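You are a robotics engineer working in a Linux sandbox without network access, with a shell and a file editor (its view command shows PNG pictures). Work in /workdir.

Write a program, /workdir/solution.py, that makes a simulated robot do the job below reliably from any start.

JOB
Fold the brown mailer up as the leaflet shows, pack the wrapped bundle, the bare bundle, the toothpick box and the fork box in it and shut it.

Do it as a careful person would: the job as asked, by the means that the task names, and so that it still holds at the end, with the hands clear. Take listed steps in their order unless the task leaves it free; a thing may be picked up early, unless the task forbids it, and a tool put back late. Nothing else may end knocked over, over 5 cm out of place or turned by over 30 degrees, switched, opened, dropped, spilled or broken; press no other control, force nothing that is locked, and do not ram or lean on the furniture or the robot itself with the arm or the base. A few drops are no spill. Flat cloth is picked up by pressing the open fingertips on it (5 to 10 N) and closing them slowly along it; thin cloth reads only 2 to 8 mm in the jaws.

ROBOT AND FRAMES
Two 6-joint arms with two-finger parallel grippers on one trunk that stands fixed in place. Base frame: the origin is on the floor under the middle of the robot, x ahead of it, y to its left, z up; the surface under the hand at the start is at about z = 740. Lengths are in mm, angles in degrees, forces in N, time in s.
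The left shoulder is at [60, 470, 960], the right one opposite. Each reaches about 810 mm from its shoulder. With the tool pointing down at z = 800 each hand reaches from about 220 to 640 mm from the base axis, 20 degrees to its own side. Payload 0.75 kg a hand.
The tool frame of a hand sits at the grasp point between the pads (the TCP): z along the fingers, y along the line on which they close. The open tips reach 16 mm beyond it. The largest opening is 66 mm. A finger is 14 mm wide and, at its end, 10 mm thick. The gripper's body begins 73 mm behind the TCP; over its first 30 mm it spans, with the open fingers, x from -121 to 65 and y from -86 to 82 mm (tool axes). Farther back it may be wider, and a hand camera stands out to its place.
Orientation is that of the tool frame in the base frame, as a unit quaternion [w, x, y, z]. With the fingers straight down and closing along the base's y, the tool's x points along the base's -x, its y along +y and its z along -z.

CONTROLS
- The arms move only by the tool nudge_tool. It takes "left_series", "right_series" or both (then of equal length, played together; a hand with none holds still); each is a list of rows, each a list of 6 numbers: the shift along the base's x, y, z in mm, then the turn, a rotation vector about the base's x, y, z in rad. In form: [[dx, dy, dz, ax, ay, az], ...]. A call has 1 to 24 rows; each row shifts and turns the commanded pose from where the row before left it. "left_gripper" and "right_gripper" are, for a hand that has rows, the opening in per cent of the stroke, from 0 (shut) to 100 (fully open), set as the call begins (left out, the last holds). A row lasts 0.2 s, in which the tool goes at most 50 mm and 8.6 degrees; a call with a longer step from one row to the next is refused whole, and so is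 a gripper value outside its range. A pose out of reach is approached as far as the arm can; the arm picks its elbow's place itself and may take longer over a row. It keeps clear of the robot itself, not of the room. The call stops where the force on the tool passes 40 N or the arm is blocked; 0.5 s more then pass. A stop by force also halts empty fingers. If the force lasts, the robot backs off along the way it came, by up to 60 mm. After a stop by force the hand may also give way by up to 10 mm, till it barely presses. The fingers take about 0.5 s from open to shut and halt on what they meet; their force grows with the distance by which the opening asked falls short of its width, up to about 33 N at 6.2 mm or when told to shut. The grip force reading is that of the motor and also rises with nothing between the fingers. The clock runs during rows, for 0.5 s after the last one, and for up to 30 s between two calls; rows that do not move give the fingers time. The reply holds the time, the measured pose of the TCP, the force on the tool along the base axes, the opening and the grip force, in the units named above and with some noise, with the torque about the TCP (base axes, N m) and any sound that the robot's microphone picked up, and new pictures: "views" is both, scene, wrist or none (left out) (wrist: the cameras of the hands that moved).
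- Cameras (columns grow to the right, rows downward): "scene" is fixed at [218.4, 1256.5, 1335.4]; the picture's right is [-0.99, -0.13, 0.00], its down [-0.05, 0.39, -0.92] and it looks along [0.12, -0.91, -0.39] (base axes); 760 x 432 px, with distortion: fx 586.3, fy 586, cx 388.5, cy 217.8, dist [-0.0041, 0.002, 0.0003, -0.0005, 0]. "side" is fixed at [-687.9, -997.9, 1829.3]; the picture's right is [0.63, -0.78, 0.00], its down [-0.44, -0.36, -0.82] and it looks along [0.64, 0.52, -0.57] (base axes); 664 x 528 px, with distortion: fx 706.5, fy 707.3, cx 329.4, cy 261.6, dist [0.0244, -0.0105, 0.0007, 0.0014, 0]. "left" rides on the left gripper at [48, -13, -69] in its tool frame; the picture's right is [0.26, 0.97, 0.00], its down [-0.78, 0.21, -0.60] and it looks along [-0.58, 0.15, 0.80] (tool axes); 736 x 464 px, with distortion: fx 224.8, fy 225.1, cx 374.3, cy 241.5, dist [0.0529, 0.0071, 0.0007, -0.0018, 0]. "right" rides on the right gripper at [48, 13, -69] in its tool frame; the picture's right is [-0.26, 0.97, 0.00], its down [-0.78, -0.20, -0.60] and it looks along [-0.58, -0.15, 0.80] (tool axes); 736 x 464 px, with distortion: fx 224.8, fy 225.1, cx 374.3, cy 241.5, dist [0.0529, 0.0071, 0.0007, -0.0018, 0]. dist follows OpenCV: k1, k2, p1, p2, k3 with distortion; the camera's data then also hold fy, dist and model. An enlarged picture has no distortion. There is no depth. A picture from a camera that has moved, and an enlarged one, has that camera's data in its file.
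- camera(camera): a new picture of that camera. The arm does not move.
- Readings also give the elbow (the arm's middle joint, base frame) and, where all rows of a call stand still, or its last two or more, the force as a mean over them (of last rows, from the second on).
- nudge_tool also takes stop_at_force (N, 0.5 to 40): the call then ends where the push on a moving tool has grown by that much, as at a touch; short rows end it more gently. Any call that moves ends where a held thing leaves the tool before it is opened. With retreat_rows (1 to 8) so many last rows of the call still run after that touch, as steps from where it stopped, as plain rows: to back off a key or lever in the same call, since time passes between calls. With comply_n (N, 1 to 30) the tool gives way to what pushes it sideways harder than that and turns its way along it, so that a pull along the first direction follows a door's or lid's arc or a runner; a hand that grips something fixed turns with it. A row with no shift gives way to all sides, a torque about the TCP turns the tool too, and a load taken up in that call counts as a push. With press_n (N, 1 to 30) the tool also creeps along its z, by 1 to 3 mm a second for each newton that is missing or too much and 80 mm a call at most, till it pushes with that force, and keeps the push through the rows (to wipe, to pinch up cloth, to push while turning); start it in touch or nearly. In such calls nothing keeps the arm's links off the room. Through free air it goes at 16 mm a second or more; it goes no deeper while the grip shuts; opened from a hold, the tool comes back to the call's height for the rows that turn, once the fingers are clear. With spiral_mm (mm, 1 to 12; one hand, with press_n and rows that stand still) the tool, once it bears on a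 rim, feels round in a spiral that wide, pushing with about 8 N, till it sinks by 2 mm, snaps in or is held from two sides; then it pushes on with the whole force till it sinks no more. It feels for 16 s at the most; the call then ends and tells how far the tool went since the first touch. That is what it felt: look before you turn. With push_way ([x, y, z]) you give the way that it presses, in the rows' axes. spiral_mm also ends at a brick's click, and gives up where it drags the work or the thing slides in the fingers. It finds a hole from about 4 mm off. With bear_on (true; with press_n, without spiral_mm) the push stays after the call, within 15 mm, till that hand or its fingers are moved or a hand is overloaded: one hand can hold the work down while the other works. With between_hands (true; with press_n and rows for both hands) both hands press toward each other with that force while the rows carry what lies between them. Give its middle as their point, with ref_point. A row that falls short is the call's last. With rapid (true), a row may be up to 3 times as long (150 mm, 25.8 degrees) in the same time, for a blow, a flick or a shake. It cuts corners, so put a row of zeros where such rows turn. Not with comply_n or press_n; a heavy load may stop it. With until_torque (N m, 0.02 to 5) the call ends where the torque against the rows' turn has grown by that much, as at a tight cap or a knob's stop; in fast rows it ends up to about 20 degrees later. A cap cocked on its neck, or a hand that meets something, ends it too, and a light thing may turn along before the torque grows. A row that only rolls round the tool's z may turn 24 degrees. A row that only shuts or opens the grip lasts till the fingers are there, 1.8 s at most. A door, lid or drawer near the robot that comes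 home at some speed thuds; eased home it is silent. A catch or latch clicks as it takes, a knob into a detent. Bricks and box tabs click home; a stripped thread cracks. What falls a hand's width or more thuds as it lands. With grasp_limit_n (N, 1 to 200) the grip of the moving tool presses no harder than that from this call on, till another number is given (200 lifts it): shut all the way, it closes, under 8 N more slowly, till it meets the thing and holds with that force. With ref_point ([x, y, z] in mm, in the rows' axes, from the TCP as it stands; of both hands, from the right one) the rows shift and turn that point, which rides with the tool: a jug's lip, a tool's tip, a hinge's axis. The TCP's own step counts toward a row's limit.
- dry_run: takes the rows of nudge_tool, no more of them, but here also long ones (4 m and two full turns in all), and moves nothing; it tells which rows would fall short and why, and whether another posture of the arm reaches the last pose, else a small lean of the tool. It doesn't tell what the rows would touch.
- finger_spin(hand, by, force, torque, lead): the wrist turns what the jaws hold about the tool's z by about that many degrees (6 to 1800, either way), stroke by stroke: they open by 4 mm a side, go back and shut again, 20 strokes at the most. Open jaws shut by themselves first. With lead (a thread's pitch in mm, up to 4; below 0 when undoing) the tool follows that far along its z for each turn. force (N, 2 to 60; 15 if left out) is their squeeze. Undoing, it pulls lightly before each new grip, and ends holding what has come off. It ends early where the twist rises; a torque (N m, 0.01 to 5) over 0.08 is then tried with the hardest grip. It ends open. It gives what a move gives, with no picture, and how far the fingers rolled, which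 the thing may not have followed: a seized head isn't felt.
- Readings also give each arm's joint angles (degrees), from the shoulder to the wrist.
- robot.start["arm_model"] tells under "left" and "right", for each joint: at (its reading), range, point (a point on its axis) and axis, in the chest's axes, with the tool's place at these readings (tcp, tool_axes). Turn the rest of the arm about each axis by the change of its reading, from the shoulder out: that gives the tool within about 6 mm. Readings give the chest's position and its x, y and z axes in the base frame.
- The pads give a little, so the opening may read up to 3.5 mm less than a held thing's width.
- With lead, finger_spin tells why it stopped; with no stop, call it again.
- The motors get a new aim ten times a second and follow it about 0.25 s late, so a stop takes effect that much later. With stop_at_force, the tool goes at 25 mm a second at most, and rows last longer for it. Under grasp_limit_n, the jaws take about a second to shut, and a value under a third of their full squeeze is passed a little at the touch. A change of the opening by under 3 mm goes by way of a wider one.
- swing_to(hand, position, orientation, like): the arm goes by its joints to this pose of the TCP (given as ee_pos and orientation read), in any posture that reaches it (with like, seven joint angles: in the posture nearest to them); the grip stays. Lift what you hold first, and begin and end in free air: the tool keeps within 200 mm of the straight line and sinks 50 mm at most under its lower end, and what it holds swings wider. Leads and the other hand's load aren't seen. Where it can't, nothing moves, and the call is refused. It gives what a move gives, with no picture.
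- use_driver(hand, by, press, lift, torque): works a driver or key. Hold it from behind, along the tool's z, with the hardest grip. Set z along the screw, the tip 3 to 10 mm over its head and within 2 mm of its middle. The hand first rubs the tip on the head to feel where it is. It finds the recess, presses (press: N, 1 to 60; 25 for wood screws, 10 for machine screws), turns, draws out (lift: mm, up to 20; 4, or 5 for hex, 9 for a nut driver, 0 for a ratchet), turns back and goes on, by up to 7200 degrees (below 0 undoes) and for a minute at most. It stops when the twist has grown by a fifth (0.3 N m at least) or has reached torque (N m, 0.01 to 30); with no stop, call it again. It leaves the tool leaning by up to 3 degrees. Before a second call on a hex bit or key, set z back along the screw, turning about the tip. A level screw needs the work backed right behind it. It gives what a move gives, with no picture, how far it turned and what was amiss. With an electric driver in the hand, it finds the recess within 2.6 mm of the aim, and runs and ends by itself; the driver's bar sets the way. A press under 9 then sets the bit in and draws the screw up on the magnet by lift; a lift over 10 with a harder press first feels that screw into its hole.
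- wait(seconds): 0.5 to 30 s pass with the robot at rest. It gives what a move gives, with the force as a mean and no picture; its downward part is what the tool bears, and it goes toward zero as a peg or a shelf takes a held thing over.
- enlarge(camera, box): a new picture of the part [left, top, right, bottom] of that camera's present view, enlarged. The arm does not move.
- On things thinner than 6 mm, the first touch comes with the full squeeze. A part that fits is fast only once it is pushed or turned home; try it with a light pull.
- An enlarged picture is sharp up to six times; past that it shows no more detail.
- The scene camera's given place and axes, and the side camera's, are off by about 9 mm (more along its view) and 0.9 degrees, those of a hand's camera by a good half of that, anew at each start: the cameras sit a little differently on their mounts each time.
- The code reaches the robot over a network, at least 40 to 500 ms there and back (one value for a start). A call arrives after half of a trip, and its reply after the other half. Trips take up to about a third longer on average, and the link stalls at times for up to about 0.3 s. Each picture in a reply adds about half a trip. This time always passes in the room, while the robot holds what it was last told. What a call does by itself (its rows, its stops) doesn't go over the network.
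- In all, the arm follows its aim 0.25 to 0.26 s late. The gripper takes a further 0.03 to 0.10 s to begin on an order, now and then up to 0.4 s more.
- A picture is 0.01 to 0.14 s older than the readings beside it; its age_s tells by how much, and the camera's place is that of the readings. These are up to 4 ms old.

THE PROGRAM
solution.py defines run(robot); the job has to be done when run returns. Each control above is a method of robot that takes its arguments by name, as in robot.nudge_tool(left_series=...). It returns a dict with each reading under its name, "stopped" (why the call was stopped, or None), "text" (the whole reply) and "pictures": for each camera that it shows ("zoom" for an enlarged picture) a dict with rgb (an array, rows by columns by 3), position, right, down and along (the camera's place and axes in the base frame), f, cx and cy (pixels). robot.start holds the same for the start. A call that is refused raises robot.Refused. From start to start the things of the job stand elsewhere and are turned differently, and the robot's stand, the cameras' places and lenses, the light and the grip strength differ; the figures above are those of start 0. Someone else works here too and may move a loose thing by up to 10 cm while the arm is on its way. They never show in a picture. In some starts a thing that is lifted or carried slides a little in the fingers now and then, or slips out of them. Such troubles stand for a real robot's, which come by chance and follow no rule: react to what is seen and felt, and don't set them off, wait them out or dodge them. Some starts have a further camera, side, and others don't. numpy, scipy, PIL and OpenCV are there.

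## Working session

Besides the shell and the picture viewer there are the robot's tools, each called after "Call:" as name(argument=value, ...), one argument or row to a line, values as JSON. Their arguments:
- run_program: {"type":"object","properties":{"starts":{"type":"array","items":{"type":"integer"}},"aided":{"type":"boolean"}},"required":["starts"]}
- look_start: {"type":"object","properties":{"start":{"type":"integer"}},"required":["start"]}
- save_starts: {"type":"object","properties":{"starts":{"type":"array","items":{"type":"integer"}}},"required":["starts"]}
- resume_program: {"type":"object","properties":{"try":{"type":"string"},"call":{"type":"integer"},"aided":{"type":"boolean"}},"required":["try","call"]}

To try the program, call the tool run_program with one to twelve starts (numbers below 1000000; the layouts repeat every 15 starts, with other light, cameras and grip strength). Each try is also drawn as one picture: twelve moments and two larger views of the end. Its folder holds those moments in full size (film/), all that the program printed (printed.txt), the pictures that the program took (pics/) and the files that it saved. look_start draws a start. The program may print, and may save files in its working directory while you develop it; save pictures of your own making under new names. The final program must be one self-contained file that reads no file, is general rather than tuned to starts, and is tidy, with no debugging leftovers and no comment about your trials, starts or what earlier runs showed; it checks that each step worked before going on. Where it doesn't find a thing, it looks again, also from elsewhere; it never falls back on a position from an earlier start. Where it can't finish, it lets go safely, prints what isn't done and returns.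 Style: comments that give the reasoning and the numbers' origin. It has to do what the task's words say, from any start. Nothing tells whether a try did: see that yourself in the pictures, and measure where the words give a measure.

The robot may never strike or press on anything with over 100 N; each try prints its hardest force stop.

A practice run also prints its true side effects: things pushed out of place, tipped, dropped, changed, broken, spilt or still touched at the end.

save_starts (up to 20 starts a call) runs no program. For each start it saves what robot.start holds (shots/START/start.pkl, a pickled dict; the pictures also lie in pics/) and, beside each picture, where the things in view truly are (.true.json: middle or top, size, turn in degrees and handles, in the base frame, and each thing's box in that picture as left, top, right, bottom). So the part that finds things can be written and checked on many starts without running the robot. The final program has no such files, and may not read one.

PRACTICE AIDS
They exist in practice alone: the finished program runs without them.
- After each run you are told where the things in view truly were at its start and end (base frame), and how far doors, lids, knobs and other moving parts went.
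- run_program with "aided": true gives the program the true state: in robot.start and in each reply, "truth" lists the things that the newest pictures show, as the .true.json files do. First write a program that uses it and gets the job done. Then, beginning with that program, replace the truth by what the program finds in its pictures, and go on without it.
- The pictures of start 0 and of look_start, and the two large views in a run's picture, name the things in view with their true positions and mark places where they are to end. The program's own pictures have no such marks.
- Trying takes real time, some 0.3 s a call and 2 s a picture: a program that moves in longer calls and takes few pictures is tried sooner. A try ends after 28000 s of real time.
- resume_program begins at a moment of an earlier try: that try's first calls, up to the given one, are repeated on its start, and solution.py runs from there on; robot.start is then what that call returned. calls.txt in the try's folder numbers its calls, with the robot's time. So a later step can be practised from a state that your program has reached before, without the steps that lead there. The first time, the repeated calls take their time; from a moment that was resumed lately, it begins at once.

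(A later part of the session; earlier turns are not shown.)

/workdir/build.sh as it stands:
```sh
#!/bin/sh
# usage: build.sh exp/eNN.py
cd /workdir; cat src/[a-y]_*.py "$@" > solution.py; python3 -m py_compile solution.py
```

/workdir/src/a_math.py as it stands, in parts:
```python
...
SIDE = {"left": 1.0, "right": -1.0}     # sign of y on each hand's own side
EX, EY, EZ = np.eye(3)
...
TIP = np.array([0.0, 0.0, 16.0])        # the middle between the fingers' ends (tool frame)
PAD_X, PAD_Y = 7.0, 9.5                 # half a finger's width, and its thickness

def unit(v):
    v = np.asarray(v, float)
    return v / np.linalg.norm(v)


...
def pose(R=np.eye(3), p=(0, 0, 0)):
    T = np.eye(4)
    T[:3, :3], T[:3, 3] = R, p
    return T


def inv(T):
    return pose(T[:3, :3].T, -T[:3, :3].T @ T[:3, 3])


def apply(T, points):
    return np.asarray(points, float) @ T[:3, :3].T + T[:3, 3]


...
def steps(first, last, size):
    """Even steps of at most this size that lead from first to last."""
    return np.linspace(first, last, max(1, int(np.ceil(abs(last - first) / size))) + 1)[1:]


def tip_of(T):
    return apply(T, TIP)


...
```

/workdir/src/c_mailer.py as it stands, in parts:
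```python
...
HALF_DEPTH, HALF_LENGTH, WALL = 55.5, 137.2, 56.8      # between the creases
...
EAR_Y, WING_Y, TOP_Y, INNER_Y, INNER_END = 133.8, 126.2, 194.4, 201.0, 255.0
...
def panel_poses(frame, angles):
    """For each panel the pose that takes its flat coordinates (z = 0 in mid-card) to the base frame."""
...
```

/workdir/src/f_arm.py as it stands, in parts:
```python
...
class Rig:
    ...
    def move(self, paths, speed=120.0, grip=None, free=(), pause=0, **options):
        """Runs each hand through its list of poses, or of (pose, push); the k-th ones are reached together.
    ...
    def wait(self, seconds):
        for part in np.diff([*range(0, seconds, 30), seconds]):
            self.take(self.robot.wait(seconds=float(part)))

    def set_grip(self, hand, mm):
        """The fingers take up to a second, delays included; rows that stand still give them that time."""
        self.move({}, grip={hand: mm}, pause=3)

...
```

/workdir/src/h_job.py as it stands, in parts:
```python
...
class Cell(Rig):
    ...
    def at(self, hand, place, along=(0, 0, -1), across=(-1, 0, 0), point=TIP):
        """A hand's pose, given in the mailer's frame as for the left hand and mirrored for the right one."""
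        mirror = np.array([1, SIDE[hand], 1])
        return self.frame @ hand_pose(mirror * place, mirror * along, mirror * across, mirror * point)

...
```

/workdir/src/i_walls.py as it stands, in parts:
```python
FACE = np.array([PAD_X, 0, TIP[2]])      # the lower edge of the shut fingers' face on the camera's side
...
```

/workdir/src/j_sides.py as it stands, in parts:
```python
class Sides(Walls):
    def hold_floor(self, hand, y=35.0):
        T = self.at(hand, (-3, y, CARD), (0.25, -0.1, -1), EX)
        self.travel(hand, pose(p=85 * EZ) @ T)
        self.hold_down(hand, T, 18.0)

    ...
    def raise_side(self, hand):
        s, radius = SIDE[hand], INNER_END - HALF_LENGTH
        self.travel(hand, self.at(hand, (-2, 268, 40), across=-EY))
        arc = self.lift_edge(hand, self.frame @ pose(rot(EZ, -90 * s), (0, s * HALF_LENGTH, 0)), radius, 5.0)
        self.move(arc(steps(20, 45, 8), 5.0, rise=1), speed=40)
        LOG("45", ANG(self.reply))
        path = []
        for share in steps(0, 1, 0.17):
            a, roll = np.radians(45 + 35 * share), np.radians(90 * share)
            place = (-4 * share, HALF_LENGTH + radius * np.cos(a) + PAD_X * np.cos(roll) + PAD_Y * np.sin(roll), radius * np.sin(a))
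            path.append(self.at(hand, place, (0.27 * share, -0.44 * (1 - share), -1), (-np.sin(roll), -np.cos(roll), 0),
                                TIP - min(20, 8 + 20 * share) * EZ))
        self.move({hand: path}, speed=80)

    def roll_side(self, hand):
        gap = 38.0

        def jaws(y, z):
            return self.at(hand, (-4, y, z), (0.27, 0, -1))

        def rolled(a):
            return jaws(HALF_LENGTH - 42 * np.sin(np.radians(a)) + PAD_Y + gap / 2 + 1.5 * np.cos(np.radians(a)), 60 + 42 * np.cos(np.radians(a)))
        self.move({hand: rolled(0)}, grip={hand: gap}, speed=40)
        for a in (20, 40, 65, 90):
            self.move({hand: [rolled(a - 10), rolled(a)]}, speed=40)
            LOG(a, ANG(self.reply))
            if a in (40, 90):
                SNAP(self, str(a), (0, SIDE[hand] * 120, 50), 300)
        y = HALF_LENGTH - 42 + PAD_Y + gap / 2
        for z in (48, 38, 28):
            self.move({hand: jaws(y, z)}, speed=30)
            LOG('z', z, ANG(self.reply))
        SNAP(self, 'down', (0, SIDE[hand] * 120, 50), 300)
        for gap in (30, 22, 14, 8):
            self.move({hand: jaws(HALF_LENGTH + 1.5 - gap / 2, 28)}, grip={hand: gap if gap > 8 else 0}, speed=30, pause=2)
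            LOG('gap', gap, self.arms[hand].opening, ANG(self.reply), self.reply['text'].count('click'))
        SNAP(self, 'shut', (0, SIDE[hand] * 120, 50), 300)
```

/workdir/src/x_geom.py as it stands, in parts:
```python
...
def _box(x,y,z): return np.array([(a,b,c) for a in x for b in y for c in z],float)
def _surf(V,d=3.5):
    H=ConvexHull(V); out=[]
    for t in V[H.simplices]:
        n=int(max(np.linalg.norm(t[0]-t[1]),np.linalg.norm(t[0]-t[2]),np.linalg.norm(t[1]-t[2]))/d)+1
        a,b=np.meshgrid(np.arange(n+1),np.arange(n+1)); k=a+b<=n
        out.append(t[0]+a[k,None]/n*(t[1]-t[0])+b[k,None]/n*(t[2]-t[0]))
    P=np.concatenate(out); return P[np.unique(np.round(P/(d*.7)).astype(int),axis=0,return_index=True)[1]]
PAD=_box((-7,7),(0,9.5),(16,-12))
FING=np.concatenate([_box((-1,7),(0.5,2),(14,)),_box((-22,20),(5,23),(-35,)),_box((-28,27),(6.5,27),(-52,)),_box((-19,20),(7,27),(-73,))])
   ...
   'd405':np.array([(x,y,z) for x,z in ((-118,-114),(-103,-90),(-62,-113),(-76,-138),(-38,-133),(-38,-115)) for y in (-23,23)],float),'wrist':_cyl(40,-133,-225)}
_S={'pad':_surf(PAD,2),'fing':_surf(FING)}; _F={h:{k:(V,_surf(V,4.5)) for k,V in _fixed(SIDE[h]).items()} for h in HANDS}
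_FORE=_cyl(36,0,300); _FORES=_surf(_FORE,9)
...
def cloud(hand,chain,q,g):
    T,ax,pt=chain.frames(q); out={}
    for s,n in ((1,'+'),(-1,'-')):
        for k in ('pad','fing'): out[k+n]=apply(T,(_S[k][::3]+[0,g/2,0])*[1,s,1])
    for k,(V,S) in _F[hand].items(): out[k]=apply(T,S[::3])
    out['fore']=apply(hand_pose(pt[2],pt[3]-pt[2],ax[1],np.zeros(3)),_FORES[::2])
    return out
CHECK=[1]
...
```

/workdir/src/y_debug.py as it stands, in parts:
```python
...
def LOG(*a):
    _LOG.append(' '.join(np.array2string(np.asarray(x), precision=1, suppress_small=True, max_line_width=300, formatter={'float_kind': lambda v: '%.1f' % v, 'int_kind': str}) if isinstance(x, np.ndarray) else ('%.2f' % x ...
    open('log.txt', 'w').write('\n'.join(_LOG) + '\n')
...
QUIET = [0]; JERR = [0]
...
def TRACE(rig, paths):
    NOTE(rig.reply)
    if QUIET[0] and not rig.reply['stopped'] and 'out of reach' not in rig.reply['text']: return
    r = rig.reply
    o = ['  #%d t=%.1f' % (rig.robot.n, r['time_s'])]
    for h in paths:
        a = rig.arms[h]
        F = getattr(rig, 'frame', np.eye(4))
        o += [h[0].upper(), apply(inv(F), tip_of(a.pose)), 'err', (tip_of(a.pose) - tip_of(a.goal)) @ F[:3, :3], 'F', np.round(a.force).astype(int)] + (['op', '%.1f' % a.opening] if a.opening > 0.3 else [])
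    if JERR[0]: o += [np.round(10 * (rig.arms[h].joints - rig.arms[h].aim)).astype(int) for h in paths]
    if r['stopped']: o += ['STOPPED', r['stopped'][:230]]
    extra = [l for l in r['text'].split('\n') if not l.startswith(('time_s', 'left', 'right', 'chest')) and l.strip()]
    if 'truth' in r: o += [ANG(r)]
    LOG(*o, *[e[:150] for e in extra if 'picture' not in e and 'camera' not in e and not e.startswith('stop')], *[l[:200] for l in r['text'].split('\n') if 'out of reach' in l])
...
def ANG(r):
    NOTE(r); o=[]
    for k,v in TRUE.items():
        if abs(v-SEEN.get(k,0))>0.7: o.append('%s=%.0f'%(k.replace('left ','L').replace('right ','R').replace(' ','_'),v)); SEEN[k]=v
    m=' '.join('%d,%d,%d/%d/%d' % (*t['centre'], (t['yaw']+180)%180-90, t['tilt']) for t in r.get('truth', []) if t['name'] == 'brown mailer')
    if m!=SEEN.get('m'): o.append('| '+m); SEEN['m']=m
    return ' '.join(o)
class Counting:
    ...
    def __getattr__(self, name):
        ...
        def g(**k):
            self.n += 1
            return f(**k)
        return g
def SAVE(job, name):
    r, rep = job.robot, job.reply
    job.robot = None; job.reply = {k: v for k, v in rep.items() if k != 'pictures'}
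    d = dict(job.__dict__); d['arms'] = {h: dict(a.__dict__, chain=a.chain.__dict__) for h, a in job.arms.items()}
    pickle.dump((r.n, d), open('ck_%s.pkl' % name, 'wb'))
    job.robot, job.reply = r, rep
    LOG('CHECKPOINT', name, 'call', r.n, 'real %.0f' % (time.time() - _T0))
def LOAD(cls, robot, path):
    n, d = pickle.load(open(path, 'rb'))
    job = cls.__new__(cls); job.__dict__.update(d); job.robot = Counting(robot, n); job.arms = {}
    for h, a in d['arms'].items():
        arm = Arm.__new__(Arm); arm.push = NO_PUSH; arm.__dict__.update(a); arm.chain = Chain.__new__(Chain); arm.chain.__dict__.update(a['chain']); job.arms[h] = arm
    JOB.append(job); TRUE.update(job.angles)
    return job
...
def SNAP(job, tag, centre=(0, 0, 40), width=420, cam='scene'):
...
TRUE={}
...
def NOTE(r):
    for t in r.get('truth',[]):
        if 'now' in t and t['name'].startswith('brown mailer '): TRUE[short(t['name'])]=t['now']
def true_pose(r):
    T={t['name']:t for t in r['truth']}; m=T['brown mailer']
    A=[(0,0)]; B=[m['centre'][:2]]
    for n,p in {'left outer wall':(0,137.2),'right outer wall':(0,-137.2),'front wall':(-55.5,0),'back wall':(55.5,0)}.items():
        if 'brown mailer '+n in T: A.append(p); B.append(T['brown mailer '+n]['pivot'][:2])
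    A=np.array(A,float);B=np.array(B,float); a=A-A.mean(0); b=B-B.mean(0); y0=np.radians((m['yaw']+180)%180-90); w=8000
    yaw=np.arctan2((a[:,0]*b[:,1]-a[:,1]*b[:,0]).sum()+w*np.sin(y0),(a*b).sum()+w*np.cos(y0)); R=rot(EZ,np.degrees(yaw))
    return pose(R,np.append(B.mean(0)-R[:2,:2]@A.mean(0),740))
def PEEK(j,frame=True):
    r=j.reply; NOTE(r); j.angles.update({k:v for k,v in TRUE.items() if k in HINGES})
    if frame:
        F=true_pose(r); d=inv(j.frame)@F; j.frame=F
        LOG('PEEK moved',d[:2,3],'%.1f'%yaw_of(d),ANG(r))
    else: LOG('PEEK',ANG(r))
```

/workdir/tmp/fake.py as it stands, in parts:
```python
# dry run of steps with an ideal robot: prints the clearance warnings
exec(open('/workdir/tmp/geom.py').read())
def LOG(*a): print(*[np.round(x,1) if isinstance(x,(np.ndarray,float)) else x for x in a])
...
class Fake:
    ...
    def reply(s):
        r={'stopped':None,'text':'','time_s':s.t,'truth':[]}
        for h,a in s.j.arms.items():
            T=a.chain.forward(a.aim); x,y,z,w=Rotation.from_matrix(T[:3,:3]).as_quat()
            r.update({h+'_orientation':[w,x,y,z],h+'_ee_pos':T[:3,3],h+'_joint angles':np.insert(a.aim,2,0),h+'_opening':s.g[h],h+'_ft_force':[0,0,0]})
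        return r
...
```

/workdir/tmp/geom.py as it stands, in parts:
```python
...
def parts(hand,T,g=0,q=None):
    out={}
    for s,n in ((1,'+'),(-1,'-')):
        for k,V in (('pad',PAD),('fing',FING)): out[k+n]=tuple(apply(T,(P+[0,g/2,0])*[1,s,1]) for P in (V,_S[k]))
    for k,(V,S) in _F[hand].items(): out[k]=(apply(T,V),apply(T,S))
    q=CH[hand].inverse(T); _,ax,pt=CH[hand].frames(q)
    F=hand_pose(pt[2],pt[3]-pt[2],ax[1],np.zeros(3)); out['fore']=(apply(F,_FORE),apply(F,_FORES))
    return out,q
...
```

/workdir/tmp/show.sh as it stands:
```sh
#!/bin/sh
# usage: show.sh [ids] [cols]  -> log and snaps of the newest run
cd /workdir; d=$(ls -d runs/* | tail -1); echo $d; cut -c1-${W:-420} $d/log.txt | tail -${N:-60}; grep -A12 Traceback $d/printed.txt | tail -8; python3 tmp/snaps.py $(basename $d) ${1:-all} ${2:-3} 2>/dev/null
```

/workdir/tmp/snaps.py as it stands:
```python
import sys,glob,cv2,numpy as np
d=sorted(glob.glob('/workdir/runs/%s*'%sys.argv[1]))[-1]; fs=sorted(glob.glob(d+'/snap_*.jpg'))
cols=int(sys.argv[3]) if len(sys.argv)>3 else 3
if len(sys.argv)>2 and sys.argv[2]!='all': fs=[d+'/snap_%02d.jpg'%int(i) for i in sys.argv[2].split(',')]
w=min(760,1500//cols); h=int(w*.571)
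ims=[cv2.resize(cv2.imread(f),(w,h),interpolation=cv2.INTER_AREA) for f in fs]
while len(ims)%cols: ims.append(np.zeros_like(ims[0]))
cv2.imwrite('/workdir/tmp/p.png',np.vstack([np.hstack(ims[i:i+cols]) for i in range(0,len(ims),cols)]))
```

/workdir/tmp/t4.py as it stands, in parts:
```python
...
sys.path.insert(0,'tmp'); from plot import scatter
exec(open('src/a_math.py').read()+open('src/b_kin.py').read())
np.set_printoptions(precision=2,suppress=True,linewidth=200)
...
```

View /workdir/runs/038_start4/film.png

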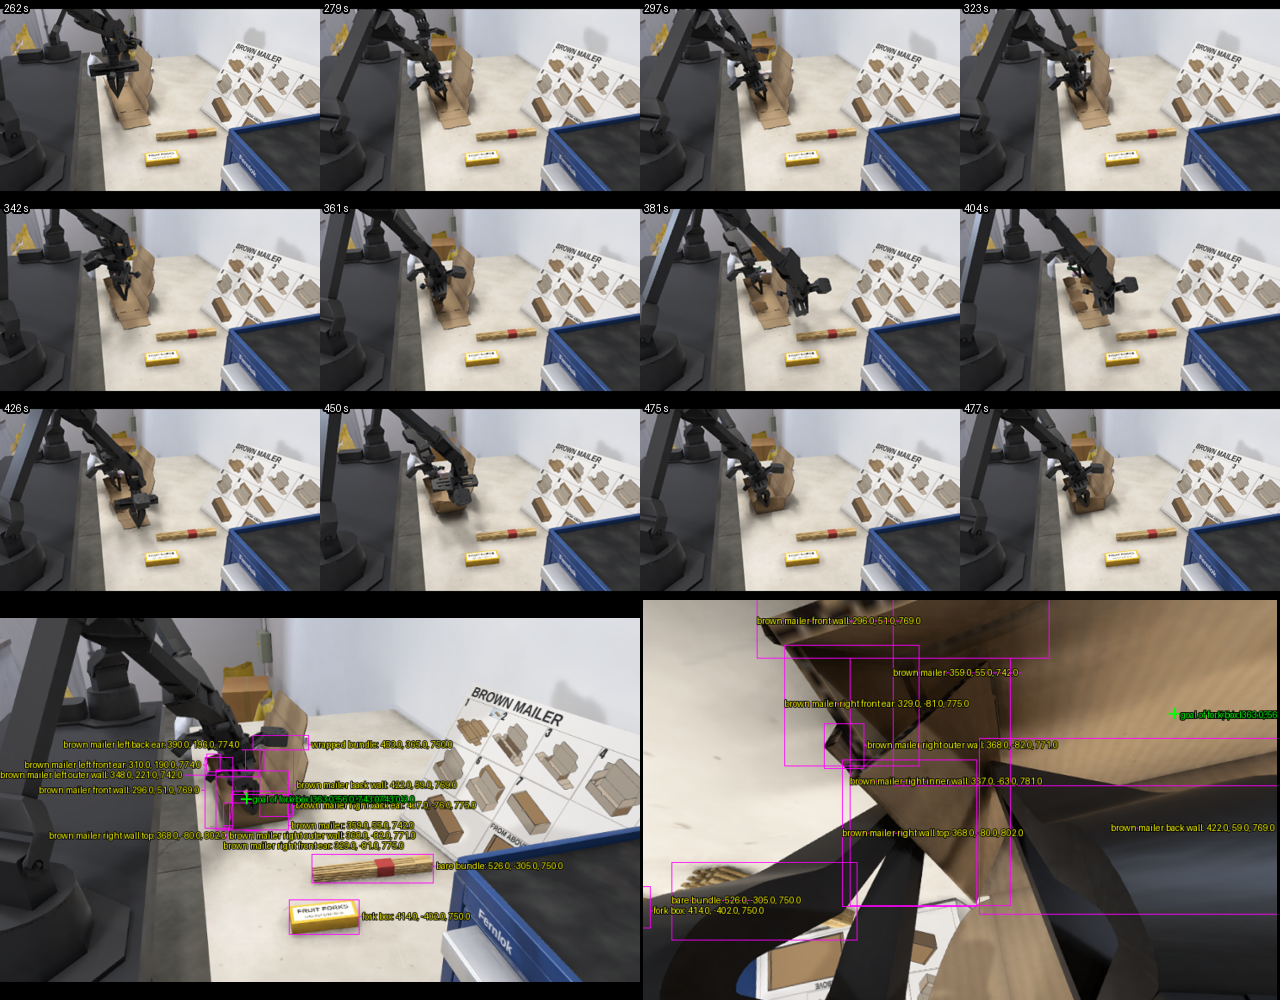

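```bash
cd /workdir; cat > exp/e19.py <<'E'


def go(robot):
    j=LOAD(Sides,robot,'/workdir/runs/038_start4/ck_E.pkl'); QUIET[0]=1
    def st(tag):
        NOTE(j.reply); LOG(tag,'op',j.arms['right'].opening,*['%s=%.1f'%(k.replace('right ','R'),TRUE[k]) for k in ('front','back','right outer','right top','right inner','right front ear')],j.reply['text'].count('click'))
    j.wait(10); st('10'); j.wait(20); st('30')
    for k in range(8):
        j.set_grip('right',44); st('open')
        j.set_grip('right',0); j.wait(2); st('shut')
    SNAP(j,'pump',(0,-120,50),300)
E
./build.sh exp/e19.py
```

```text
(no output)
```

Call:
resume_program(
  try="038_start4",
  call=135,
  aided=true,
)

```text
start 4: the program ran to its end; ended at 556 s after 27 calls; force stops 0; side effects: sample box is still touched; sample box right side is still touched; sample box right inner is still touched; picture: runs/039_start4/film.png
truly, at the start (base frame, mm): brown mailer middle [379.0, 57.0, 741.0], turned -99.0 degrees; wrapped bundle middle [453.0, 365.0, 750.0], turned -85.0 degrees; brown mailer inside top [383.0, 56.0, 743.0], turned -99.0 degrees; bare bundle middle [526.0, -305.0, 750.0], turned -96.0 degrees; toothpick box middle [355.0, 471.0, 750.0], turned -35.0 degrees; fork box middle [414.0, -402.0, 750.0], turned -6.0 degrees; brown mailer right wall top middle [347.0, -138.0, 741.0], turned to 0.0 degrees (shut 90.0, open 0.0); brown mailer right inner wall middle [342.0, -169.0, 741.0], turned to 0.0 degrees (shut 90.0, open 0.0); brown mailer right outer wall middle [352.0, -107.0, 741.0], turned to 0.0 degrees (shut 90.0, open 0.0); brown mailer left front ear middle [323.0, 226.0, 741.0], turned to -0.0 degrees (shut 90.0, open 0.0); brown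 mailer left outer wall middle [406.0, 221.0, 741.0], turned to 0.0 degrees (shut 90.0, open 0.0); brown mailer right front ear middle [272.0, -86.0, 741.0], turned to -0.0 degrees (shut 90.0, open 0.0); brown mailer left wall top middle [411.0, 252.0, 741.0], turned to 0.0 degrees (shut 90.0, open 0.0); brown mailer left inner wall middle [416.0, 283.0, 741.0], turned to 0.0 degrees (shut 90.0, open 0.0); brown mailer right back ear middle [435.0, -113.0, 741.0], turned to 0.0 degrees (shut 90.0, open 0.0); brown mailer left back ear middle [486.0, 200.0, 741.0], turned to 0.0 degrees (shut 90.0, open 0.0)
truly, at the end (base frame, mm): brown mailer middle [362.0, 55.0, 741.0], turned -85.0 degrees; wrapped bundle middle [453.0, 365.0, 750.0], turned -85.0 degrees; brown mailer inside top [366.0, 55.0, 743.0], turned -85.0 degrees; bare bundle middle [526.0, -305.0, 750.0], turned -96.0 degrees; toothpick box middle [355.0, 471.0, 750.0], turned -35.0 degrees; fork box middle [414.0, -402.0, 750.0], turned -6.0 degrees; brown mailer right wall top middle [374.0, -78.0, 800.0], turned to 57.0 degrees (shut 90.0, open 0.0); brown mailer right inner wall middle [374.0, -75.0, 774.0], turned to 121.7 degrees (shut 90.0, open 0.0); brown mailer right outer wall middle [375.0, -81.0, 770.0], turned to 90.5 degrees (shut 90.0, open 0.0); brown mailer right front ear middle [339.0, -82.0, 772.0], turned to 90.0 degrees (shut 90.0, open 0.0); brown mailer right back ear middle [410.0, -75.0, 772.0], turned to 90.0 degrees (shut 90.0, open 0.0); brown mailer left front ear middle [313.0, 189.0, 772.0], turned to 80.1 degrees (shut 90.0, open 0.0); brown mailer left back ear middle [385.0, 196.0, 772.0], turned to 79.1 degrees (shut 90.0, open 0.0); brown mailer left outer wall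 middle [346.0, 220.0, 742.0], turned to 0.7 degrees (shut 90.0, open 0.0); brown mailer front wall middle [302.0, 49.0, 770.0], turned to 81.0 degrees (shut 90.0, open 0.0); brown mailer back wall middle [422.0, 61.0, 770.0], turned to 81.0 degrees (shut 90.0, open 0.0)
truly, parts that move: brown mailer right wall top turns from 90 (shut) to 0 (open) degrees: 0 at the start, 0 to 60.6 on the way, 57 at the end; brown mailer right inner wall turns from 90 (shut) to 0 (open) degrees: 0 at the start, 0 to 122.6 on the way, 121.7 at the end; brown mailer right outer wall turns from 90 (shut) to 0 (open) degrees: 0 at the start, 0 to 95.2 on the way, 90.5 at the end; brown mailer left front ear turns from 90 (shut) to 0 (open) degrees: -0 at the start, -0 to 80.3 on the way, 80.1 at the end; brown mailer left outer wall turns from 90 (shut) to 0 (open) degrees: 0 at the start, 0 to 0.9 on the way, 0.7 at the end; brown mailer right front ear turns from 90 (shut) to 0 (open) degrees: -0 at the start, -0 to 107.3 on the way, 90 at the end; brown mailer left wall top turns from 90 (shut) to 0 (open) degrees: 0 at the start, 0 to 0 on the way, -0 at the end; brown mailer left inner wall turns from 90 (shut) to 0 (open) degrees: 0 at the start, 0 to 0 on the way, -0 at the end
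```

```bash
cd /workdir; tmp/show.sh
```

```text
runs/039_start4
10 op 22.00 front=77.0 back=77.1 Router=89.5 Rtop=41.2 Rinner=114.2 Rfront ear=89.4 0
30 op 8.10 front=81.1 back=81.1 Router=90.5 Rtop=57.8 Rinner=121.4 Rfront ear=90.0 0
open op 44.40 front=80.8 back=80.9 Router=88.1 Rtop=44.1 Rinner=103.9 Rfront ear=89.1 0
shut op 8.10 front=81.1 back=81.1 Router=90.5 Rtop=57.5 Rinner=121.6 Rfront ear=90.0 0
open op 43.80 front=80.9 back=80.9 Router=88.2 Rtop=44.1 Rinner=104.8 Rfront ear=89.1 0
shut op 8.30 front=81.1 back=81.1 Router=90.5 Rtop=57.6 Rinner=121.5 Rfront ear=90.0 0
open op 44.50 front=80.9 back=80.9 Router=88.2 Rtop=44.1 Rinner=104.6 Rfront ear=89.1 0
shut op 8.10 front=81.1 back=81.1 Router=90.5 Rtop=57.6 Rinner=121.5 Rfront ear=90.0 0
open op 44.30 front=80.8 back=80.8 Router=88.0 Rtop=43.5 Rinner=103.9 Rfront ear=89.1 0
shut op 8.30 front=81.0 back=81.0 Router=90.5 Rtop=57.8 Rinner=121.3 Rfront ear=90.0 0
open op 44.40 front=80.8 back=80.8 Router=87.9 Rtop=43.1 Rinner=103.4 Rfront ear=89.0 0
shut op 7.80 front=81.0 back=81.1 Router=90.5 Rtop=57.0 Rinner=121.7 Rfront ear=90.0 0
open op 44.30 front=80.8 back=80.8 Router=88.0 Rtop=43.3 Rinner=103.9 Rfront ear=89.1 0
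shut op 8.20 front=81.0 back=81.1 Router=90.5 Rtop=56.9 Rinner=121.8 Rfront ear=90.0 0
open op 44.20 front=80.8 back=80.8 Router=88.0 Rtop=43.4 Rinner=103.5 Rfront ear=89.0 0
shut op 8.10 front=81.0 back=81.0 Router=90.5 Rtop=56.9 Rinner=121.8 Rfront ear=90.0 0
open op 44.20 front=80.8 back=80.8 Router=87.9 Rtop=43.1 Rinner=103.4 Rfront ear=89.0 0
shut op 7.90 front=81.0 back=81.0 Router=90.5 Rtop=57.0 Rinner=121.7 Rfront ear=90.0 0
SNAP 1 pump front=81 back=81 lid=1 tuck=-1 Lfront_ear=80 Lback_ear=79 Rfront_ear=90 Rback_ear=90 Router=90 Rtop=57 Rinner=122 | 362,55,741/5/0 L [-0.7 -1.7 1.5] op0.2 R [1.3 -0.1 7.3] op7.9
```

```bash
cd /workdir
cat > exp/e19.py <<'E'


def go(robot):
    j=LOAD(Sides,robot,'/workdir/runs/038_start4/ck_E.pkl'); QUIET[0]=1
    R=j.arms['right']
    def st(tag):
        NOTE(j.reply); LOG(tag,'op',R.opening,apply(inv(j.frame),tip_of(R.pose)),np.round(R.force),*['%s=%.1f'%(k.replace('right ','R'),TRUE[k]) for k in ('front','back','right outer','right top','right inner','right front ear')],j.reply['text'].count('click'))
    j.wait(25); st('25'); SAVE(j,'sq')
    T=R.goal
    for f in (10,20,28,35):
        j.move({'right':(T,-f*EZ)},speed=30); st('f%d'%f); j.wait(10); st('  +10')
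    j.wait(20); st('+30')
    SNAP(j,'press',(0,-120,50),300)
    j.move({'right':T}); j.set_grip('right',44); st('open')
E
./build.sh exp/e19.py
```

```text
(no output)
```

Call:
resume_program(
  try="038_start4",
  call=135,
  aided=true,
)

```text
start 4: the program ran to its end; ended at 576 s after 13 calls; force stops 0; side effects: sample box is still touched; sample box right inner is still touched; picture: runs/040_start4/film.png
truly, at the start (base frame, mm): brown mailer middle [379.0, 57.0, 741.0], turned -99.0 degrees; wrapped bundle middle [453.0, 365.0, 750.0], turned -85.0 degrees; brown mailer inside top [383.0, 56.0, 743.0], turned -99.0 degrees; bare bundle middle [526.0, -305.0, 750.0], turned -96.0 degrees; toothpick box middle [355.0, 471.0, 750.0], turned -35.0 degrees; fork box middle [414.0, -402.0, 750.0], turned -6.0 degrees; brown mailer right wall top middle [347.0, -138.0, 741.0], turned to 0.0 degrees (shut 90.0, open 0.0); brown mailer right inner wall middle [342.0, -169.0, 741.0], turned to 0.0 degrees (shut 90.0, open 0.0); brown mailer right outer wall middle [352.0, -107.0, 741.0], turned to 0.0 degrees (shut 90.0, open 0.0); brown mailer left front ear middle [323.0, 226.0, 741.0], turned to -0.0 degrees (shut 90.0, open 0.0); brown mailer left outer wall middle [406.0, 221.0, 741.0], turned to 0.0 degrees (shut 90.0, open 0.0); brown mailer right front ear middle [272.0, -86.0, 741.0], turned to -0.0 degrees (shut 90.0, open 0.0); brown mailer left wall top middle [411.0, 252.0, 741.0], turned to 0.0 degrees (shut 90.0, open 0.0); brown mailer left inner wall middle [416.0, 283.0, 741.0], turned to 0.0 degrees (shut 90.0, open 0.0); brown mailer right back ear middle [435.0, -113.0, 741.0], turned to 0.0 degrees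 (shut 90.0, open 0.0); brown mailer left back ear middle [486.0, 200.0, 741.0], turned to 0.0 degrees (shut 90.0, open 0.0)
truly, at the end (base frame, mm): brown mailer middle [359.0, 53.0, 741.0], turned -86.0 degrees; wrapped bundle middle [453.0, 365.0, 750.0], turned -85.0 degrees; brown mailer inside top [363.0, 53.0, 743.0], turned -86.0 degrees; bare bundle middle [526.0, -305.0, 750.0], turned -96.0 degrees; toothpick box middle [355.0, 471.0, 750.0], turned -35.0 degrees; fork box middle [414.0, -402.0, 750.0], turned -6.0 degrees; brown mailer right wall top middle [369.0, -84.0, 801.0], turned to 46.2 degrees (shut 90.0, open 0.0); brown mailer right inner wall middle [367.0, -66.0, 780.0], turned to 100.8 degrees (shut 90.0, open 0.0); brown mailer right outer wall middle [369.0, -86.0, 770.0], turned to 87.8 degrees (shut 90.0, open 0.0); brown mailer right front ear middle [333.0, -84.0, 772.0], turned to 89.0 degrees (shut 90.0, open 0.0); brown mailer right back ear middle [404.0, -79.0, 772.0], turned to 89.0 degrees (shut 90.0, open 0.0); brown mailer left front ear middle [313.0, 188.0, 772.0], turned to 80.1 degrees (shut 90.0, open 0.0); brown mailer left back ear middle [385.0, 193.0, 772.0], turned to 79.1 degrees (shut 90.0, open 0.0); brown mailer front wall middle [299.0, 48.0, 770.0], turned to 81.3 degrees (shut 90.0, open 0.0); brown mailer left outer wall middle [347.0, 218.0, 742.0], turned to 0.8 degrees (shut 90.0, open 0.0); brown mailer back wall middle [418.0, 57.0, 770.0], turned to 81.3 degrees (shut 90.0, open 0.0)
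truly, parts that move: brown mailer right wall top turns from 90 (shut) to 0 (open) degrees: 0 at the start, 0 to 61 on the way, 46.2 at the end; brown mailer right inner wall turns from 90 (shut) to 0 (open) degrees: 0 at the start, 0 to 121.7 on the way, 100.8 at the end; brown mailer right outer wall turns from 90 (shut) to 0 (open) degrees: 0 at the start, 0 to 90.5 on the way, 87.8 at the end; brown mailer left front ear turns from 90 (shut) to 0 (open) degrees: -0 at the start, -0 to 80.2 on the way, 80.1 at the end; brown mailer left outer wall turns from 90 (shut) to 0 (open) degrees: 0 at the start, 0 to 0.9 on the way, 0.8 at the end; brown mailer right front ear turns from 90 (shut) to 0 (open) degrees: -0 at the start, -0 to 90 on the way, 89 at the end; brown mailer left wall top turns from 90 (shut) to 0 (open) degrees: 0 at the start, 0 to 0 on the way, 0 at the end; brown mailer left inner wall turns from 90 (shut) to 0 (open) degrees: 0 at the start, 0 to 0 on the way, 0 at the end
```

```bash
cd /workdir; tmp/show.sh
```

```text
runs/040_start4
25 op 8.10 [-4.6 -134.7 31.5] [-2.0 -2.0 -6.0] front=80.9 back=80.9 Router=90.5 Rtop=57.4 Rinner=121.7 Rfront ear=90.0 0
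CHECKPOINT sq call 136 real 32
f10 op 8.00 [-4.7 -134.6 31.1] [-3.0 -5.0 4.0] front=80.9 back=81.0 Router=90.5 Rtop=57.7 Rinner=121.5 Rfront ear=90.0 0
  +10 op 8.00 [-4.8 -134.7 30.9] [-1.0 -3.0 5.0] front=81.2 back=81.2 Router=90.5 Rtop=58.6 Rinner=120.8 Rfront ear=89.9 0
f20 op 8.10 [-4.8 -134.6 31.0] [5.0 8.0 13.0] front=81.2 back=81.3 Router=90.4 Rtop=59.0 Rinner=120.5 Rfront ear=89.9 0
  +10 op 8.10 [-5.2 -134.8 31.0] [5.0 7.0 12.0] front=81.3 back=81.4 Router=90.4 Rtop=59.4 Rinner=120.1 Rfront ear=89.9 0
f28 op 8.10 [-5.2 -134.7 31.0] [12.0 19.0 17.0] front=81.4 back=81.4 Router=90.4 Rtop=59.5 Rinner=120.0 Rfront ear=89.9 0
  +10 op 8.10 [-6.2 -135.2 31.0] [9.0 14.0 17.0] front=81.4 back=81.5 Router=90.4 Rtop=59.9 Rinner=119.6 Rfront ear=89.9 0
f35 op 8.10 [-6.4 -135.2 31.0] [14.0 20.0 22.0] front=81.4 back=81.5 Router=90.4 Rtop=60.1 Rinner=119.5 Rfront ear=89.9 0
  +10 op 8.40 [-7.5 -136.0 30.9] [10.0 16.0 21.0] front=81.5 back=81.5 Router=90.4 Rtop=60.7 Rinner=118.9 Rfront ear=89.9 0
+30 op 8.40 [-8.9 -136.7 30.7] [7.0 12.0 23.0] front=81.6 back=81.6 Router=90.3 Rtop=61.0 Rinner=118.6 Rfront ear=89.9 0
SNAP 1 press front=82 back=82 lid=1 tuck=-1 Lfront_ear=80 Lback_ear=79 Louter=1 Rfront_ear=90 Rback_ear=90 Router=90 Rtop=61 Rinner=119 | 358,52,741/4/0 L [-2.7 -4.6 1.5] op0.2 R [-4.9 -2.0 2.7] op8.4
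open op 44.10 [-5.2 -134.6 32.5] [-3.0 -4.0 -3.0] front=81.3 back=81.3 Router=87.8 Rtop=46.2 Rinner=100.8 Rfront ear=89.0 0
```

```bash
cd /workdir
cat > exp/e20.py <<'E'


def go(robot):
    j=LOAD(Sides,robot,'/workdir/runs/038_start4/ck_80.pkl'); QUIET[0]=1; CHECK[0]=0
    R=j.arms['right']
    def edge():
        NOTE(j.reply); P=panel_poses(true_pose(j.reply),TRUE)['right inner']
        return apply(inv(R.pose),apply(P,(0,-INNER_END,-1.5)))
    for tag,across,half in (('y',(-1,0,0),9.5),('+x',(0,-1,0),7),('-x',(0,1,0),7)):
        if tag=='-x': j.move({'right':j.at('right',(0,205,88),(0,0,-1),(-1,0,0))},speed=60)
        for up in (6,12,18,24,30,36,44,52,60):
            j.move({'right':j.at('right',(0,196+half,103-up),(0,0,-1),across)},speed=60 if up>6 else 90)
            LOG(tag,up,edge(),'outer %.1f'%TRUE['right outer'])
        j.move({'right':j.at('right',(0,205,88),(0,0,-1),across)},speed=60)
E
./build.sh exp/e20.py
```

```text
(no output)
```

Call:
resume_program(
  try="038_start4",
  call=119,
  aided=true,
)

```text
start 4: the program ran to its end; ended at 507 s after 34 calls; force stops 0; side effects: sample box is still touched; picture: runs/041_start4/film.png
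truly, at the start (base frame, mm): brown mailer middle [379.0, 57.0, 741.0], turned -99.0 degrees; wrapped bundle middle [453.0, 365.0, 750.0], turned -85.0 degrees; brown mailer inside top [383.0, 56.0, 743.0], turned -99.0 degrees; bare bundle middle [526.0, -305.0, 750.0], turned -96.0 degrees; toothpick box middle [355.0, 471.0, 750.0], turned -35.0 degrees; fork box middle [414.0, -402.0, 750.0], turned -6.0 degrees; brown mailer right wall top middle [347.0, -138.0, 741.0], turned to 0.0 degrees (shut 90.0, open 0.0); brown mailer right inner wall middle [342.0, -169.0, 741.0], turned to 0.0 degrees (shut 90.0, open 0.0); brown mailer right outer wall middle [352.0, -107.0, 741.0], turned to 0.0 degrees (shut 90.0, open 0.0); brown mailer left front ear middle [323.0, 226.0, 741.0], turned to -0.0 degrees (shut 90.0, open 0.0); brown mailer left outer wall middle [406.0, 221.0, 741.0], turned to 0.0 degrees (shut 90.0, open 0.0); brown mailer right front ear middle [272.0, -86.0, 741.0], turned to -0.0 degrees (shut 90.0, open 0.0); brown mailer left wall top middle [411.0, 252.0, 741.0], turned to 0.0 degrees (shut 90.0, open 0.0); brown mailer left inner wall middle [416.0, 283.0, 741.0], turned to 0.0 degrees (shut 90.0, open 0.0); brown mailer right back ear middle [435.0, -113.0, 741.0], turned to 0.0 degrees (shut 90.0, open 0.0); brown mailer left back ear middle [486.0, 200.0, 741.0], turned to 0.0 degrees (shut 90.0, open 0.0)
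truly, at the end (base frame, mm): brown mailer middle [360.0, 57.0, 741.0], turned -86.0 degrees; wrapped bundle middle [453.0, 365.0, 750.0], turned -85.0 degrees; brown mailer inside top [364.0, 58.0, 743.0], turned -86.0 degrees; bare bundle middle [526.0, -305.0, 750.0], turned -96.0 degrees; toothpick box middle [355.0, 471.0, 750.0], turned -35.0 degrees; fork box middle [414.0, -402.0, 750.0], turned -6.0 degrees; brown mailer right inner wall middle [375.0, -154.0, 791.0], turned to 9.6 degrees (shut 90.0, open 0.0); brown mailer left front ear middle [310.0, 192.0, 775.0], turned to 80.2 degrees (shut 90.0, open 0.0); brown mailer right wall top middle [374.0, -134.0, 767.0], turned to 19.1 degrees (shut 90.0, open 0.0); brown mailer left back ear middle [391.0, 198.0, 775.0], turned to 79.2 degrees (shut 90.0, open 0.0); brown mailer left outer wall middle [348.0, 223.0, 742.0], turned to 0.3 degrees (shut 90.0, open 0.0); brown mailer front wall middle [296.0, 53.0, 769.0], turned to 72.7 degrees (shut 90.0, open 0.0); brown mailer right outer wall middle [372.0, -106.0, 753.0], turned to 23.7 degrees (shut 90.0, open 0.0); brown mailer right front ear middle [330.0, -83.0, 775.0], turned to 79.9 degrees (shut 90.0, open 0.0); brown mailer back wall middle [424.0, 62.0, 769.0], turned to 72.8 degrees (shut 90.0, open 0.0); brown mailer right back ear middle [410.0, -77.0, 775.0], turned to 81.4 degrees (shut 90.0, open 0.0)
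truly, parts that move: brown mailer right wall top turns from 90 (shut) to 0 (open) degrees: 0 at the start, 0 to 51.6 on the way, 19.1 at the end; brown mailer right inner wall turns from 90 (shut) to 0 (open) degrees: 0 at the start, 0 to 27.6 on the way, 9.6 at the end; brown mailer right outer wall turns from 90 (shut) to 0 (open) degrees: 0 at the start, 0 to 72 on the way, 23.7 at the end; brown mailer left front ear turns from 90 (shut) to 0 (open) degrees: -0 at the start, -0 to 80.3 on the way, 80.2 at the end; brown mailer left outer wall turns from 90 (shut) to 0 (open) degrees: 0 at the start, 0 to 0.4 on the way, 0.3 at the end; brown mailer right front ear turns from 90 (shut) to 0 (open) degrees: -0 at the start, -0 to 82.8 on the way, 79.9 at the end; brown mailer left wall top turns from 90 (shut) to 0 (open) degrees: 0 at the start, 0 to 0 on the way, -0 at the end; brown mailer left inner wall turns from 90 (shut) to 0 (open) degrees: 0 at the start, 0 to 0 on the way, -0 at the end
```

```bash
cd /workdir; tmp/show.sh
```

```text
runs/041_start4
y 6 [-1.4 8.2 9.4] outer 55.9
y 12 [-0.5 8.4 4.5] outer 55.7
y 18 [-0.3 8.2 -1.0] outer 55.8
y 24 [-0.1 8.4 -7.8] outer 55.9
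y 30 [0.2 7.8 -12.3] outer 55.4
y 36 [0.4 7.6 -13.1] outer 45.5
y 44 [0.3 7.5 -13.2] outer 30.8
y 52 [0.5 7.3 -13.5] outer 20.5
y 60 [0.4 7.1 -13.1] outer 12.3
+x 6 [6.5 2.3 15.5] outer 41.8
+x 12 [6.2 2.5 9.5] outer 40.7
+x 18 [6.0 2.4 4.8] outer 40.0
+x 24 [6.1 2.4 -2.1] outer 39.7
+x 30 [6.0 2.3 -7.6] outer 40.0
+x 36 [6.0 2.6 -12.0] outer 38.3
+x 44 [5.7 1.9 -13.1] outer 29.9
+x 52 [5.8 1.8 -13.3] outer 20.3
+x 60 [5.8 1.9 -13.1] outer 12.0
-x 6 [10.0 -1.5 29.4] outer 32.5
-x 12 [9.5 -3.2 21.1] outer 32.4
-x 18 [9.5 -3.1 18.2] outer 28.3
-x 24 [19.3 -2.9 21.2] outer 22.4
-x 30 [22.2 -3.2 15.3] outer 23.7
-x 36 [22.3 -3.8 9.8] outer 23.7
-x 44 [22.3 -3.7 1.3] outer 23.7
-x 52 [27.0 -3.2 -2.7] outer 22.4
-x 60 [31.6 -4.1 -4.3] outer 18.8
```

```bash
cd /workdir; cat > exp/e20.py <<'E'


def go(robot):
    j=LOAD(Sides,robot,'/workdir/runs/038_start4/ck_80.pkl'); QUIET[0]=1; CHECK[0]=0
    R=j.arms['right']
    def edge(T=None):
        NOTE(j.reply); P=panel_poses(true_pose(j.reply),TRUE)['right inner']
        return apply(inv(R.pose if T is None else T),apply(P,(0,-INNER_END,-1.5)))
    j.move({'right':j.at('right',(0,196,90),(0,0,-1),(-1,0,0))},speed=60)
    j.move({'right':j.at('right',(0,250,70),(0,0,-1),(-1,0,0))},speed=60)
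    j.move({'right':j.at('right',(0,262,70),(0,0,-1),(-1,0,0))},speed=60)
    e=edge(j.frame); LOG('rest',e,TRUE['right outer'])
    for tag,across,half in (('y',(-1,0,0),9.5),('+x',(0,-1,0),7),('-x',(0,1,0),7)):
        j.move({'right':j.at('right',(0,-e[1]+40,70),(0,0,-1),across)},speed=150)
        for up in (12,30,36,44,52,60,68):
            e=edge(j.frame); a=TRUE['right outer']
            j.move({'right':[j.at('right',(0,-e[1]+36,e[2]-up),(0,0,-1),across),j.at('right',(0,-e[1]+half-4,e[2]-up),(0,0,-1),across)]},speed=60)
            LOG(tag,up,edge(),'outer %.1f->%.1f'%(a,TRUE['right outer']))
            j.move({'right':j.at('right',(0,-e[1]+40,e[2]-up),(0,0,-1),across)},speed=100)
E
./build.sh exp/e20.py
```

```text
(no output)
```

Call:
resume_program(
  try="038_start4",
  call=119,
  aided=true,
)

```text
start 4: the program ran to its end; ended at 531 s after 49 calls; force stops 0; side effects: sample box is still touched; picture: runs/042_start4/film.png
truly, at the start (base frame, mm): brown mailer middle [379.0, 57.0, 741.0], turned -99.0 degrees; wrapped bundle middle [453.0, 365.0, 750.0], turned -85.0 degrees; brown mailer inside top [383.0, 56.0, 743.0], turned -99.0 degrees; bare bundle middle [526.0, -305.0, 750.0], turned -96.0 degrees; toothpick box middle [355.0, 471.0, 750.0], turned -35.0 degrees; fork box middle [414.0, -402.0, 750.0], turned -6.0 degrees; brown mailer right wall top middle [347.0, -138.0, 741.0], turned to 0.0 degrees (shut 90.0, open 0.0); brown mailer right inner wall middle [342.0, -169.0, 741.0], turned to 0.0 degrees (shut 90.0, open 0.0); brown mailer right outer wall middle [352.0, -107.0, 741.0], turned to 0.0 degrees (shut 90.0, open 0.0); brown mailer left front ear middle [323.0, 226.0, 741.0], turned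 to -0.0 degrees (shut 90.0, open 0.0); brown mailer left outer wall middle [406.0, 221.0, 741.0], turned to 0.0 degrees (shut 90.0, open 0.0); brown mailer right front ear middle [272.0, -86.0, 741.0], turned to -0.0 degrees (shut 90.0, open 0.0); brown mailer left wall top middle [411.0, 252.0, 741.0], turned to 0.0 degrees (shut 90.0, open 0.0); brown mailer left inner wall middle [416.0, 283.0, 741.0], turned to 0.0 degrees (shut 90.0, open 0.0); brown mailer right back ear middle [435.0, -113.0, 741.0], turned to 0.0 degrees (shut 90.0, open 0.0); brown mailer left back ear middle [486.0, 200.0, 741.0], turned to 0.0 degrees (shut 90.0, open 0.0)
truly, at the end (base frame, mm): brown mailer middle [360.0, 57.0, 741.0], turned -86.0 degrees; wrapped bundle middle [453.0, 365.0, 750.0], turned -85.0 degrees; brown mailer inside top [364.0, 58.0, 743.0], turned -86.0 degrees; bare bundle middle [526.0, -305.0, 750.0], turned -96.0 degrees; toothpick box middle [355.0, 471.0, 750.0], turned -35.0 degrees; fork box middle [414.0, -402.0, 750.0], turned -6.0 degrees; brown mailer right inner wall middle [376.0, -150.0, 799.0], turned to 8.0 degrees (shut 90.0, open 0.0); brown mailer left front ear middle [310.0, 192.0, 775.0], turned to 80.2 degrees (shut 90.0, open 0.0); brown mailer right wall top middle [375.0, -129.0, 776.0], turned to 6.3 degrees (shut 90.0, open 0.0); brown mailer left back ear middle [391.0, 199.0, 775.0], turned to 79.2 degrees (shut 90.0, open 0.0); brown mailer left outer wall middle [348.0, 223.0, 742.0], turned to 0.3 degrees (shut 90.0, open 0.0); brown mailer front wall middle [297.0, 53.0, 769.0], turned to 72.7 degrees (shut 90.0, open 0.0); brown mailer right outer wall middle [373.0, -103.0, 758.0], turned to 34.2 degrees (shut 90.0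, open 0.0); brown mailer back wall middle [424.0, 62.0, 769.0], turned to 72.8 degrees (shut 90.0, open 0.0); brown mailer left wall top middle [346.0, 255.0, 742.0], turned to -0.1 degrees (shut 90.0, open 0.0); brown mailer right front ear middle [330.0, -83.0, 775.0], turned to 79.9 degrees (shut 90.0, open 0.0)
truly, parts that move: brown mailer right wall top turns from 90 (shut) to 0 (open) degrees: 0 at the start, 0 to 20.1 on the way, 6.3 at the end; brown mailer right inner wall turns from 90 (shut) to 0 (open) degrees: 0 at the start, 0 to 21.5 on the way, 8 at the end; brown mailer right outer wall turns from 90 (shut) to 0 (open) degrees: 0 at the start, 0 to 72 on the way, 34.2 at the end; brown mailer left front ear turns from 90 (shut) to 0 (open) degrees: -0 at the start, -0 to 80.2 on the way, 80.2 at the end; brown mailer left outer wall turns from 90 (shut) to 0 (open) degrees: 0 at the start, 0 to 0.4 on the way, 0.3 at the end; brown mailer right front ear turns from 90 (shut) to 0 (open) degrees: -0 at the start, -0 to 82.8 on the way, 79.9 at the end; brown mailer left wall top turns from 90 (shut) to 0 (open) degrees: 0 at the start, -0.1 to 0 on the way, -0.1 at the end; brown mailer left inner wall turns from 90 (shut) to 0 (open) degrees: 0 at the start, 0 to 0 on the way, 0 at the end
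```

```bash
cd /workdir; tmp/show.sh
```

```text
runs/042_start4
rest [0.1 -234.1 68.5] 34.10
y 12 [-1.4 8.0 2.6] outer 34.1->34.1
y 30 [0.1 13.3 -18.4] outer 33.4->36.1
y 36 [-0.2 22.0 -40.3] outer 33.5->44.9
y 44 [0.6 20.7 -40.1] outer 34.1->35.6
y 52 [0.3 20.6 -40.2] outer 34.1->20.7
y 60 [-0.9 25.3 -65.7] outer 28.8->40.1
y 68 [-1.4 24.8 -65.8] outer 34.2->39.4
+x 12 [6.4 1.5 1.8] outer 34.2->35.0
+x 30 [7.0 1.6 -16.3] outer 34.2->33.9
+x 36 [15.2 1.7 -33.5] outer 32.7->41.0
+x 44 [15.0 2.3 -39.3] outer 34.2->41.8
+x 52 [14.2 0.4 -40.0] outer 34.1->31.4
+x 60 [26.2 1.7 -65.3] outer 33.5->48.0
+x 68 [25.5 2.0 -71.0] outer 34.2->47.0
-x 12 [-6.2 -1.1 1.9] outer 34.2->34.5
-x 30 [-6.9 -1.7 -16.2] outer 34.2->34.7
-x 36 [-18.5 -0.8 -36.4] outer 32.7->42.8
-x 44 [-18.0 -0.9 -40.1] outer 34.2->40.7
-x 52 [-17.3 -0.8 -40.4] outer 34.2->29.5
-x 60 [-25.6 -2.3 -65.6] outer 34.0->47.9
-x 68 [-25.0 -1.8 -71.9] outer 34.2->47.5
```

```bash
cd /workdir
python3 - <<'E'
import re
for f in ('src/x_geom.py','tmp/geom.py'):
    s=open(f).read()
    s=re.sub(r"FING=np.concatenate.*\n","FING=_box((-17.5,15.5),(1.5,22),(-12.5,-40)); FING2=_box((-25.5,25.5),(4,26.5),(-40,-73))\n",s)
    s=s.replace("'fing':_surf(FING)}","'fing':_surf(FING),'fing2':_surf(FING2)}").replace("for k in ('pad','fing'):","for k in ('pad','fing','fing2'):").replace("(('pad',PAD),('fing',FING))","(('pad',PAD),('fing',FING),('fing2',FING2))")
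    open(f,'w').write(s)
s=open('src/j_sides.py').read()
i=s.index("        LOG(\"45\"")
s=s[:i]+'''        LOG("45", ANG(self.reply))

    def roll_side(self, hand):
        def finger(x, y, z, lean, point):
            return self.at(hand, (x, y, z), (0, -np.tan(np.radians(lean)), -1), -EY, point)
        radius = INNER_END - HALF_LENGTH - 10
        path = [finger(-33 * s, HALF_LENGTH + 1.5 + radius * np.cos(a), radius * np.sin(a), 24 + 14 * s, FACE)
                for s in steps(0, 1, 0.2) for a in [np.radians(45 + 45 * s)]]
        self.move({hand: path}, speed=70)
        LOG("up", ANG(self.reply))
        heel = np.array([-PAD_X, 0, TIP[2]])

        def over(a, r, z=61.0):
            a = np.radians(a)
            lead = FACE if a < np.radians(52) else heel
            return finger(-33, 135 - r * np.sin(a) + 1.5 * np.cos(a), z + r * np.cos(a) + 1.5 * np.sin(a), 38, lead)
        self.move({hand: [over(20, 45), over(40, 42), over(65, 34), over(90, 27)]}, speed=40)
        LOG("over", ANG(self.reply))
        SNAP(self, 'over', (0, SIDE[hand] * 120, 50), 300)
        self.move({hand: [over(110, 24, 62), over(130, 22, 62)]}, speed=30)
        LOG("down", ANG(self.reply))
        crook = np.array([-PAD_X, 0, LEDGE])
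        self.move({hand: [finger(-33, 131, 66, 38, crook), (finger(-33, 131, 65, 38, crook), -25 * EZ)]}, speed=20)
        LOG("hook", ANG(self.reply))
        SNAP(self, 'hook', (0, SIDE[hand] * 120, 50), 300)
        for lean in (32, 26, 20, 14, 8, 2, -3, -3, -3):
            self.move({hand: (finger(-33, 130, 63, lean, crook), -25 * EZ)}, speed=20)
            self.wait(3)
            LOG(lean, apply(inv(self.frame), apply(self.arms[hand].pose, crook)), np.round(self.arms[hand].force), ANG(self.reply), self.reply["text"].count("click"))
        SNAP(self, 'shut', (0, SIDE[hand] * 120, 50), 300)
'''
open('src/j_sides.py','w').write(s)
s=open('src/a_math.py').read()
s=s.replace("\n\n\ndef unit","\nLEDGE = -12.5                           # tool z from which on a finger is about 10 mm stouter to each side\n\n\ndef unit",1)
open('src/a_math.py','w').write(s)
s=open('src/y_debug.py').read()
s=s.replace("""    NOTE(rig.reply)
    if QUIET""","""    NOTE(rig.reply)
    if QUIET""").replace("""            self.n += 1
            return f(**k)""","""            self.n += 1
            r = f(**k)
            for l in r['text'].split('\\n'):
                if any(w in l for w in ('click', 'thud', 'sound', 'crack', 'heard')): LOG('  SOUND #%d' % self.n, l[:160])
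            return r""")
open('src/y_debug.py','w').write(s)
E
cat > exp/e21.py <<'E'


def go(robot):
    j=LOAD(Sides,robot,'/workdir/runs/037_start4/ck_D.pkl'); QUIET[0]=1
    j.hold_floor('left',60)
    j.raise_side('right'); PEEK(j); SAVE(j,'45')
    j.roll_side('right'); SAVE(j,'E')
    j.move({'right':[j.arms['right'].goal,pose(p=(0,12,40))@j.arms['right'].goal]},speed=40); LOG('off',ANG(j.reply))
E
./build.sh exp/e21.py
```

```text
(no output)
```

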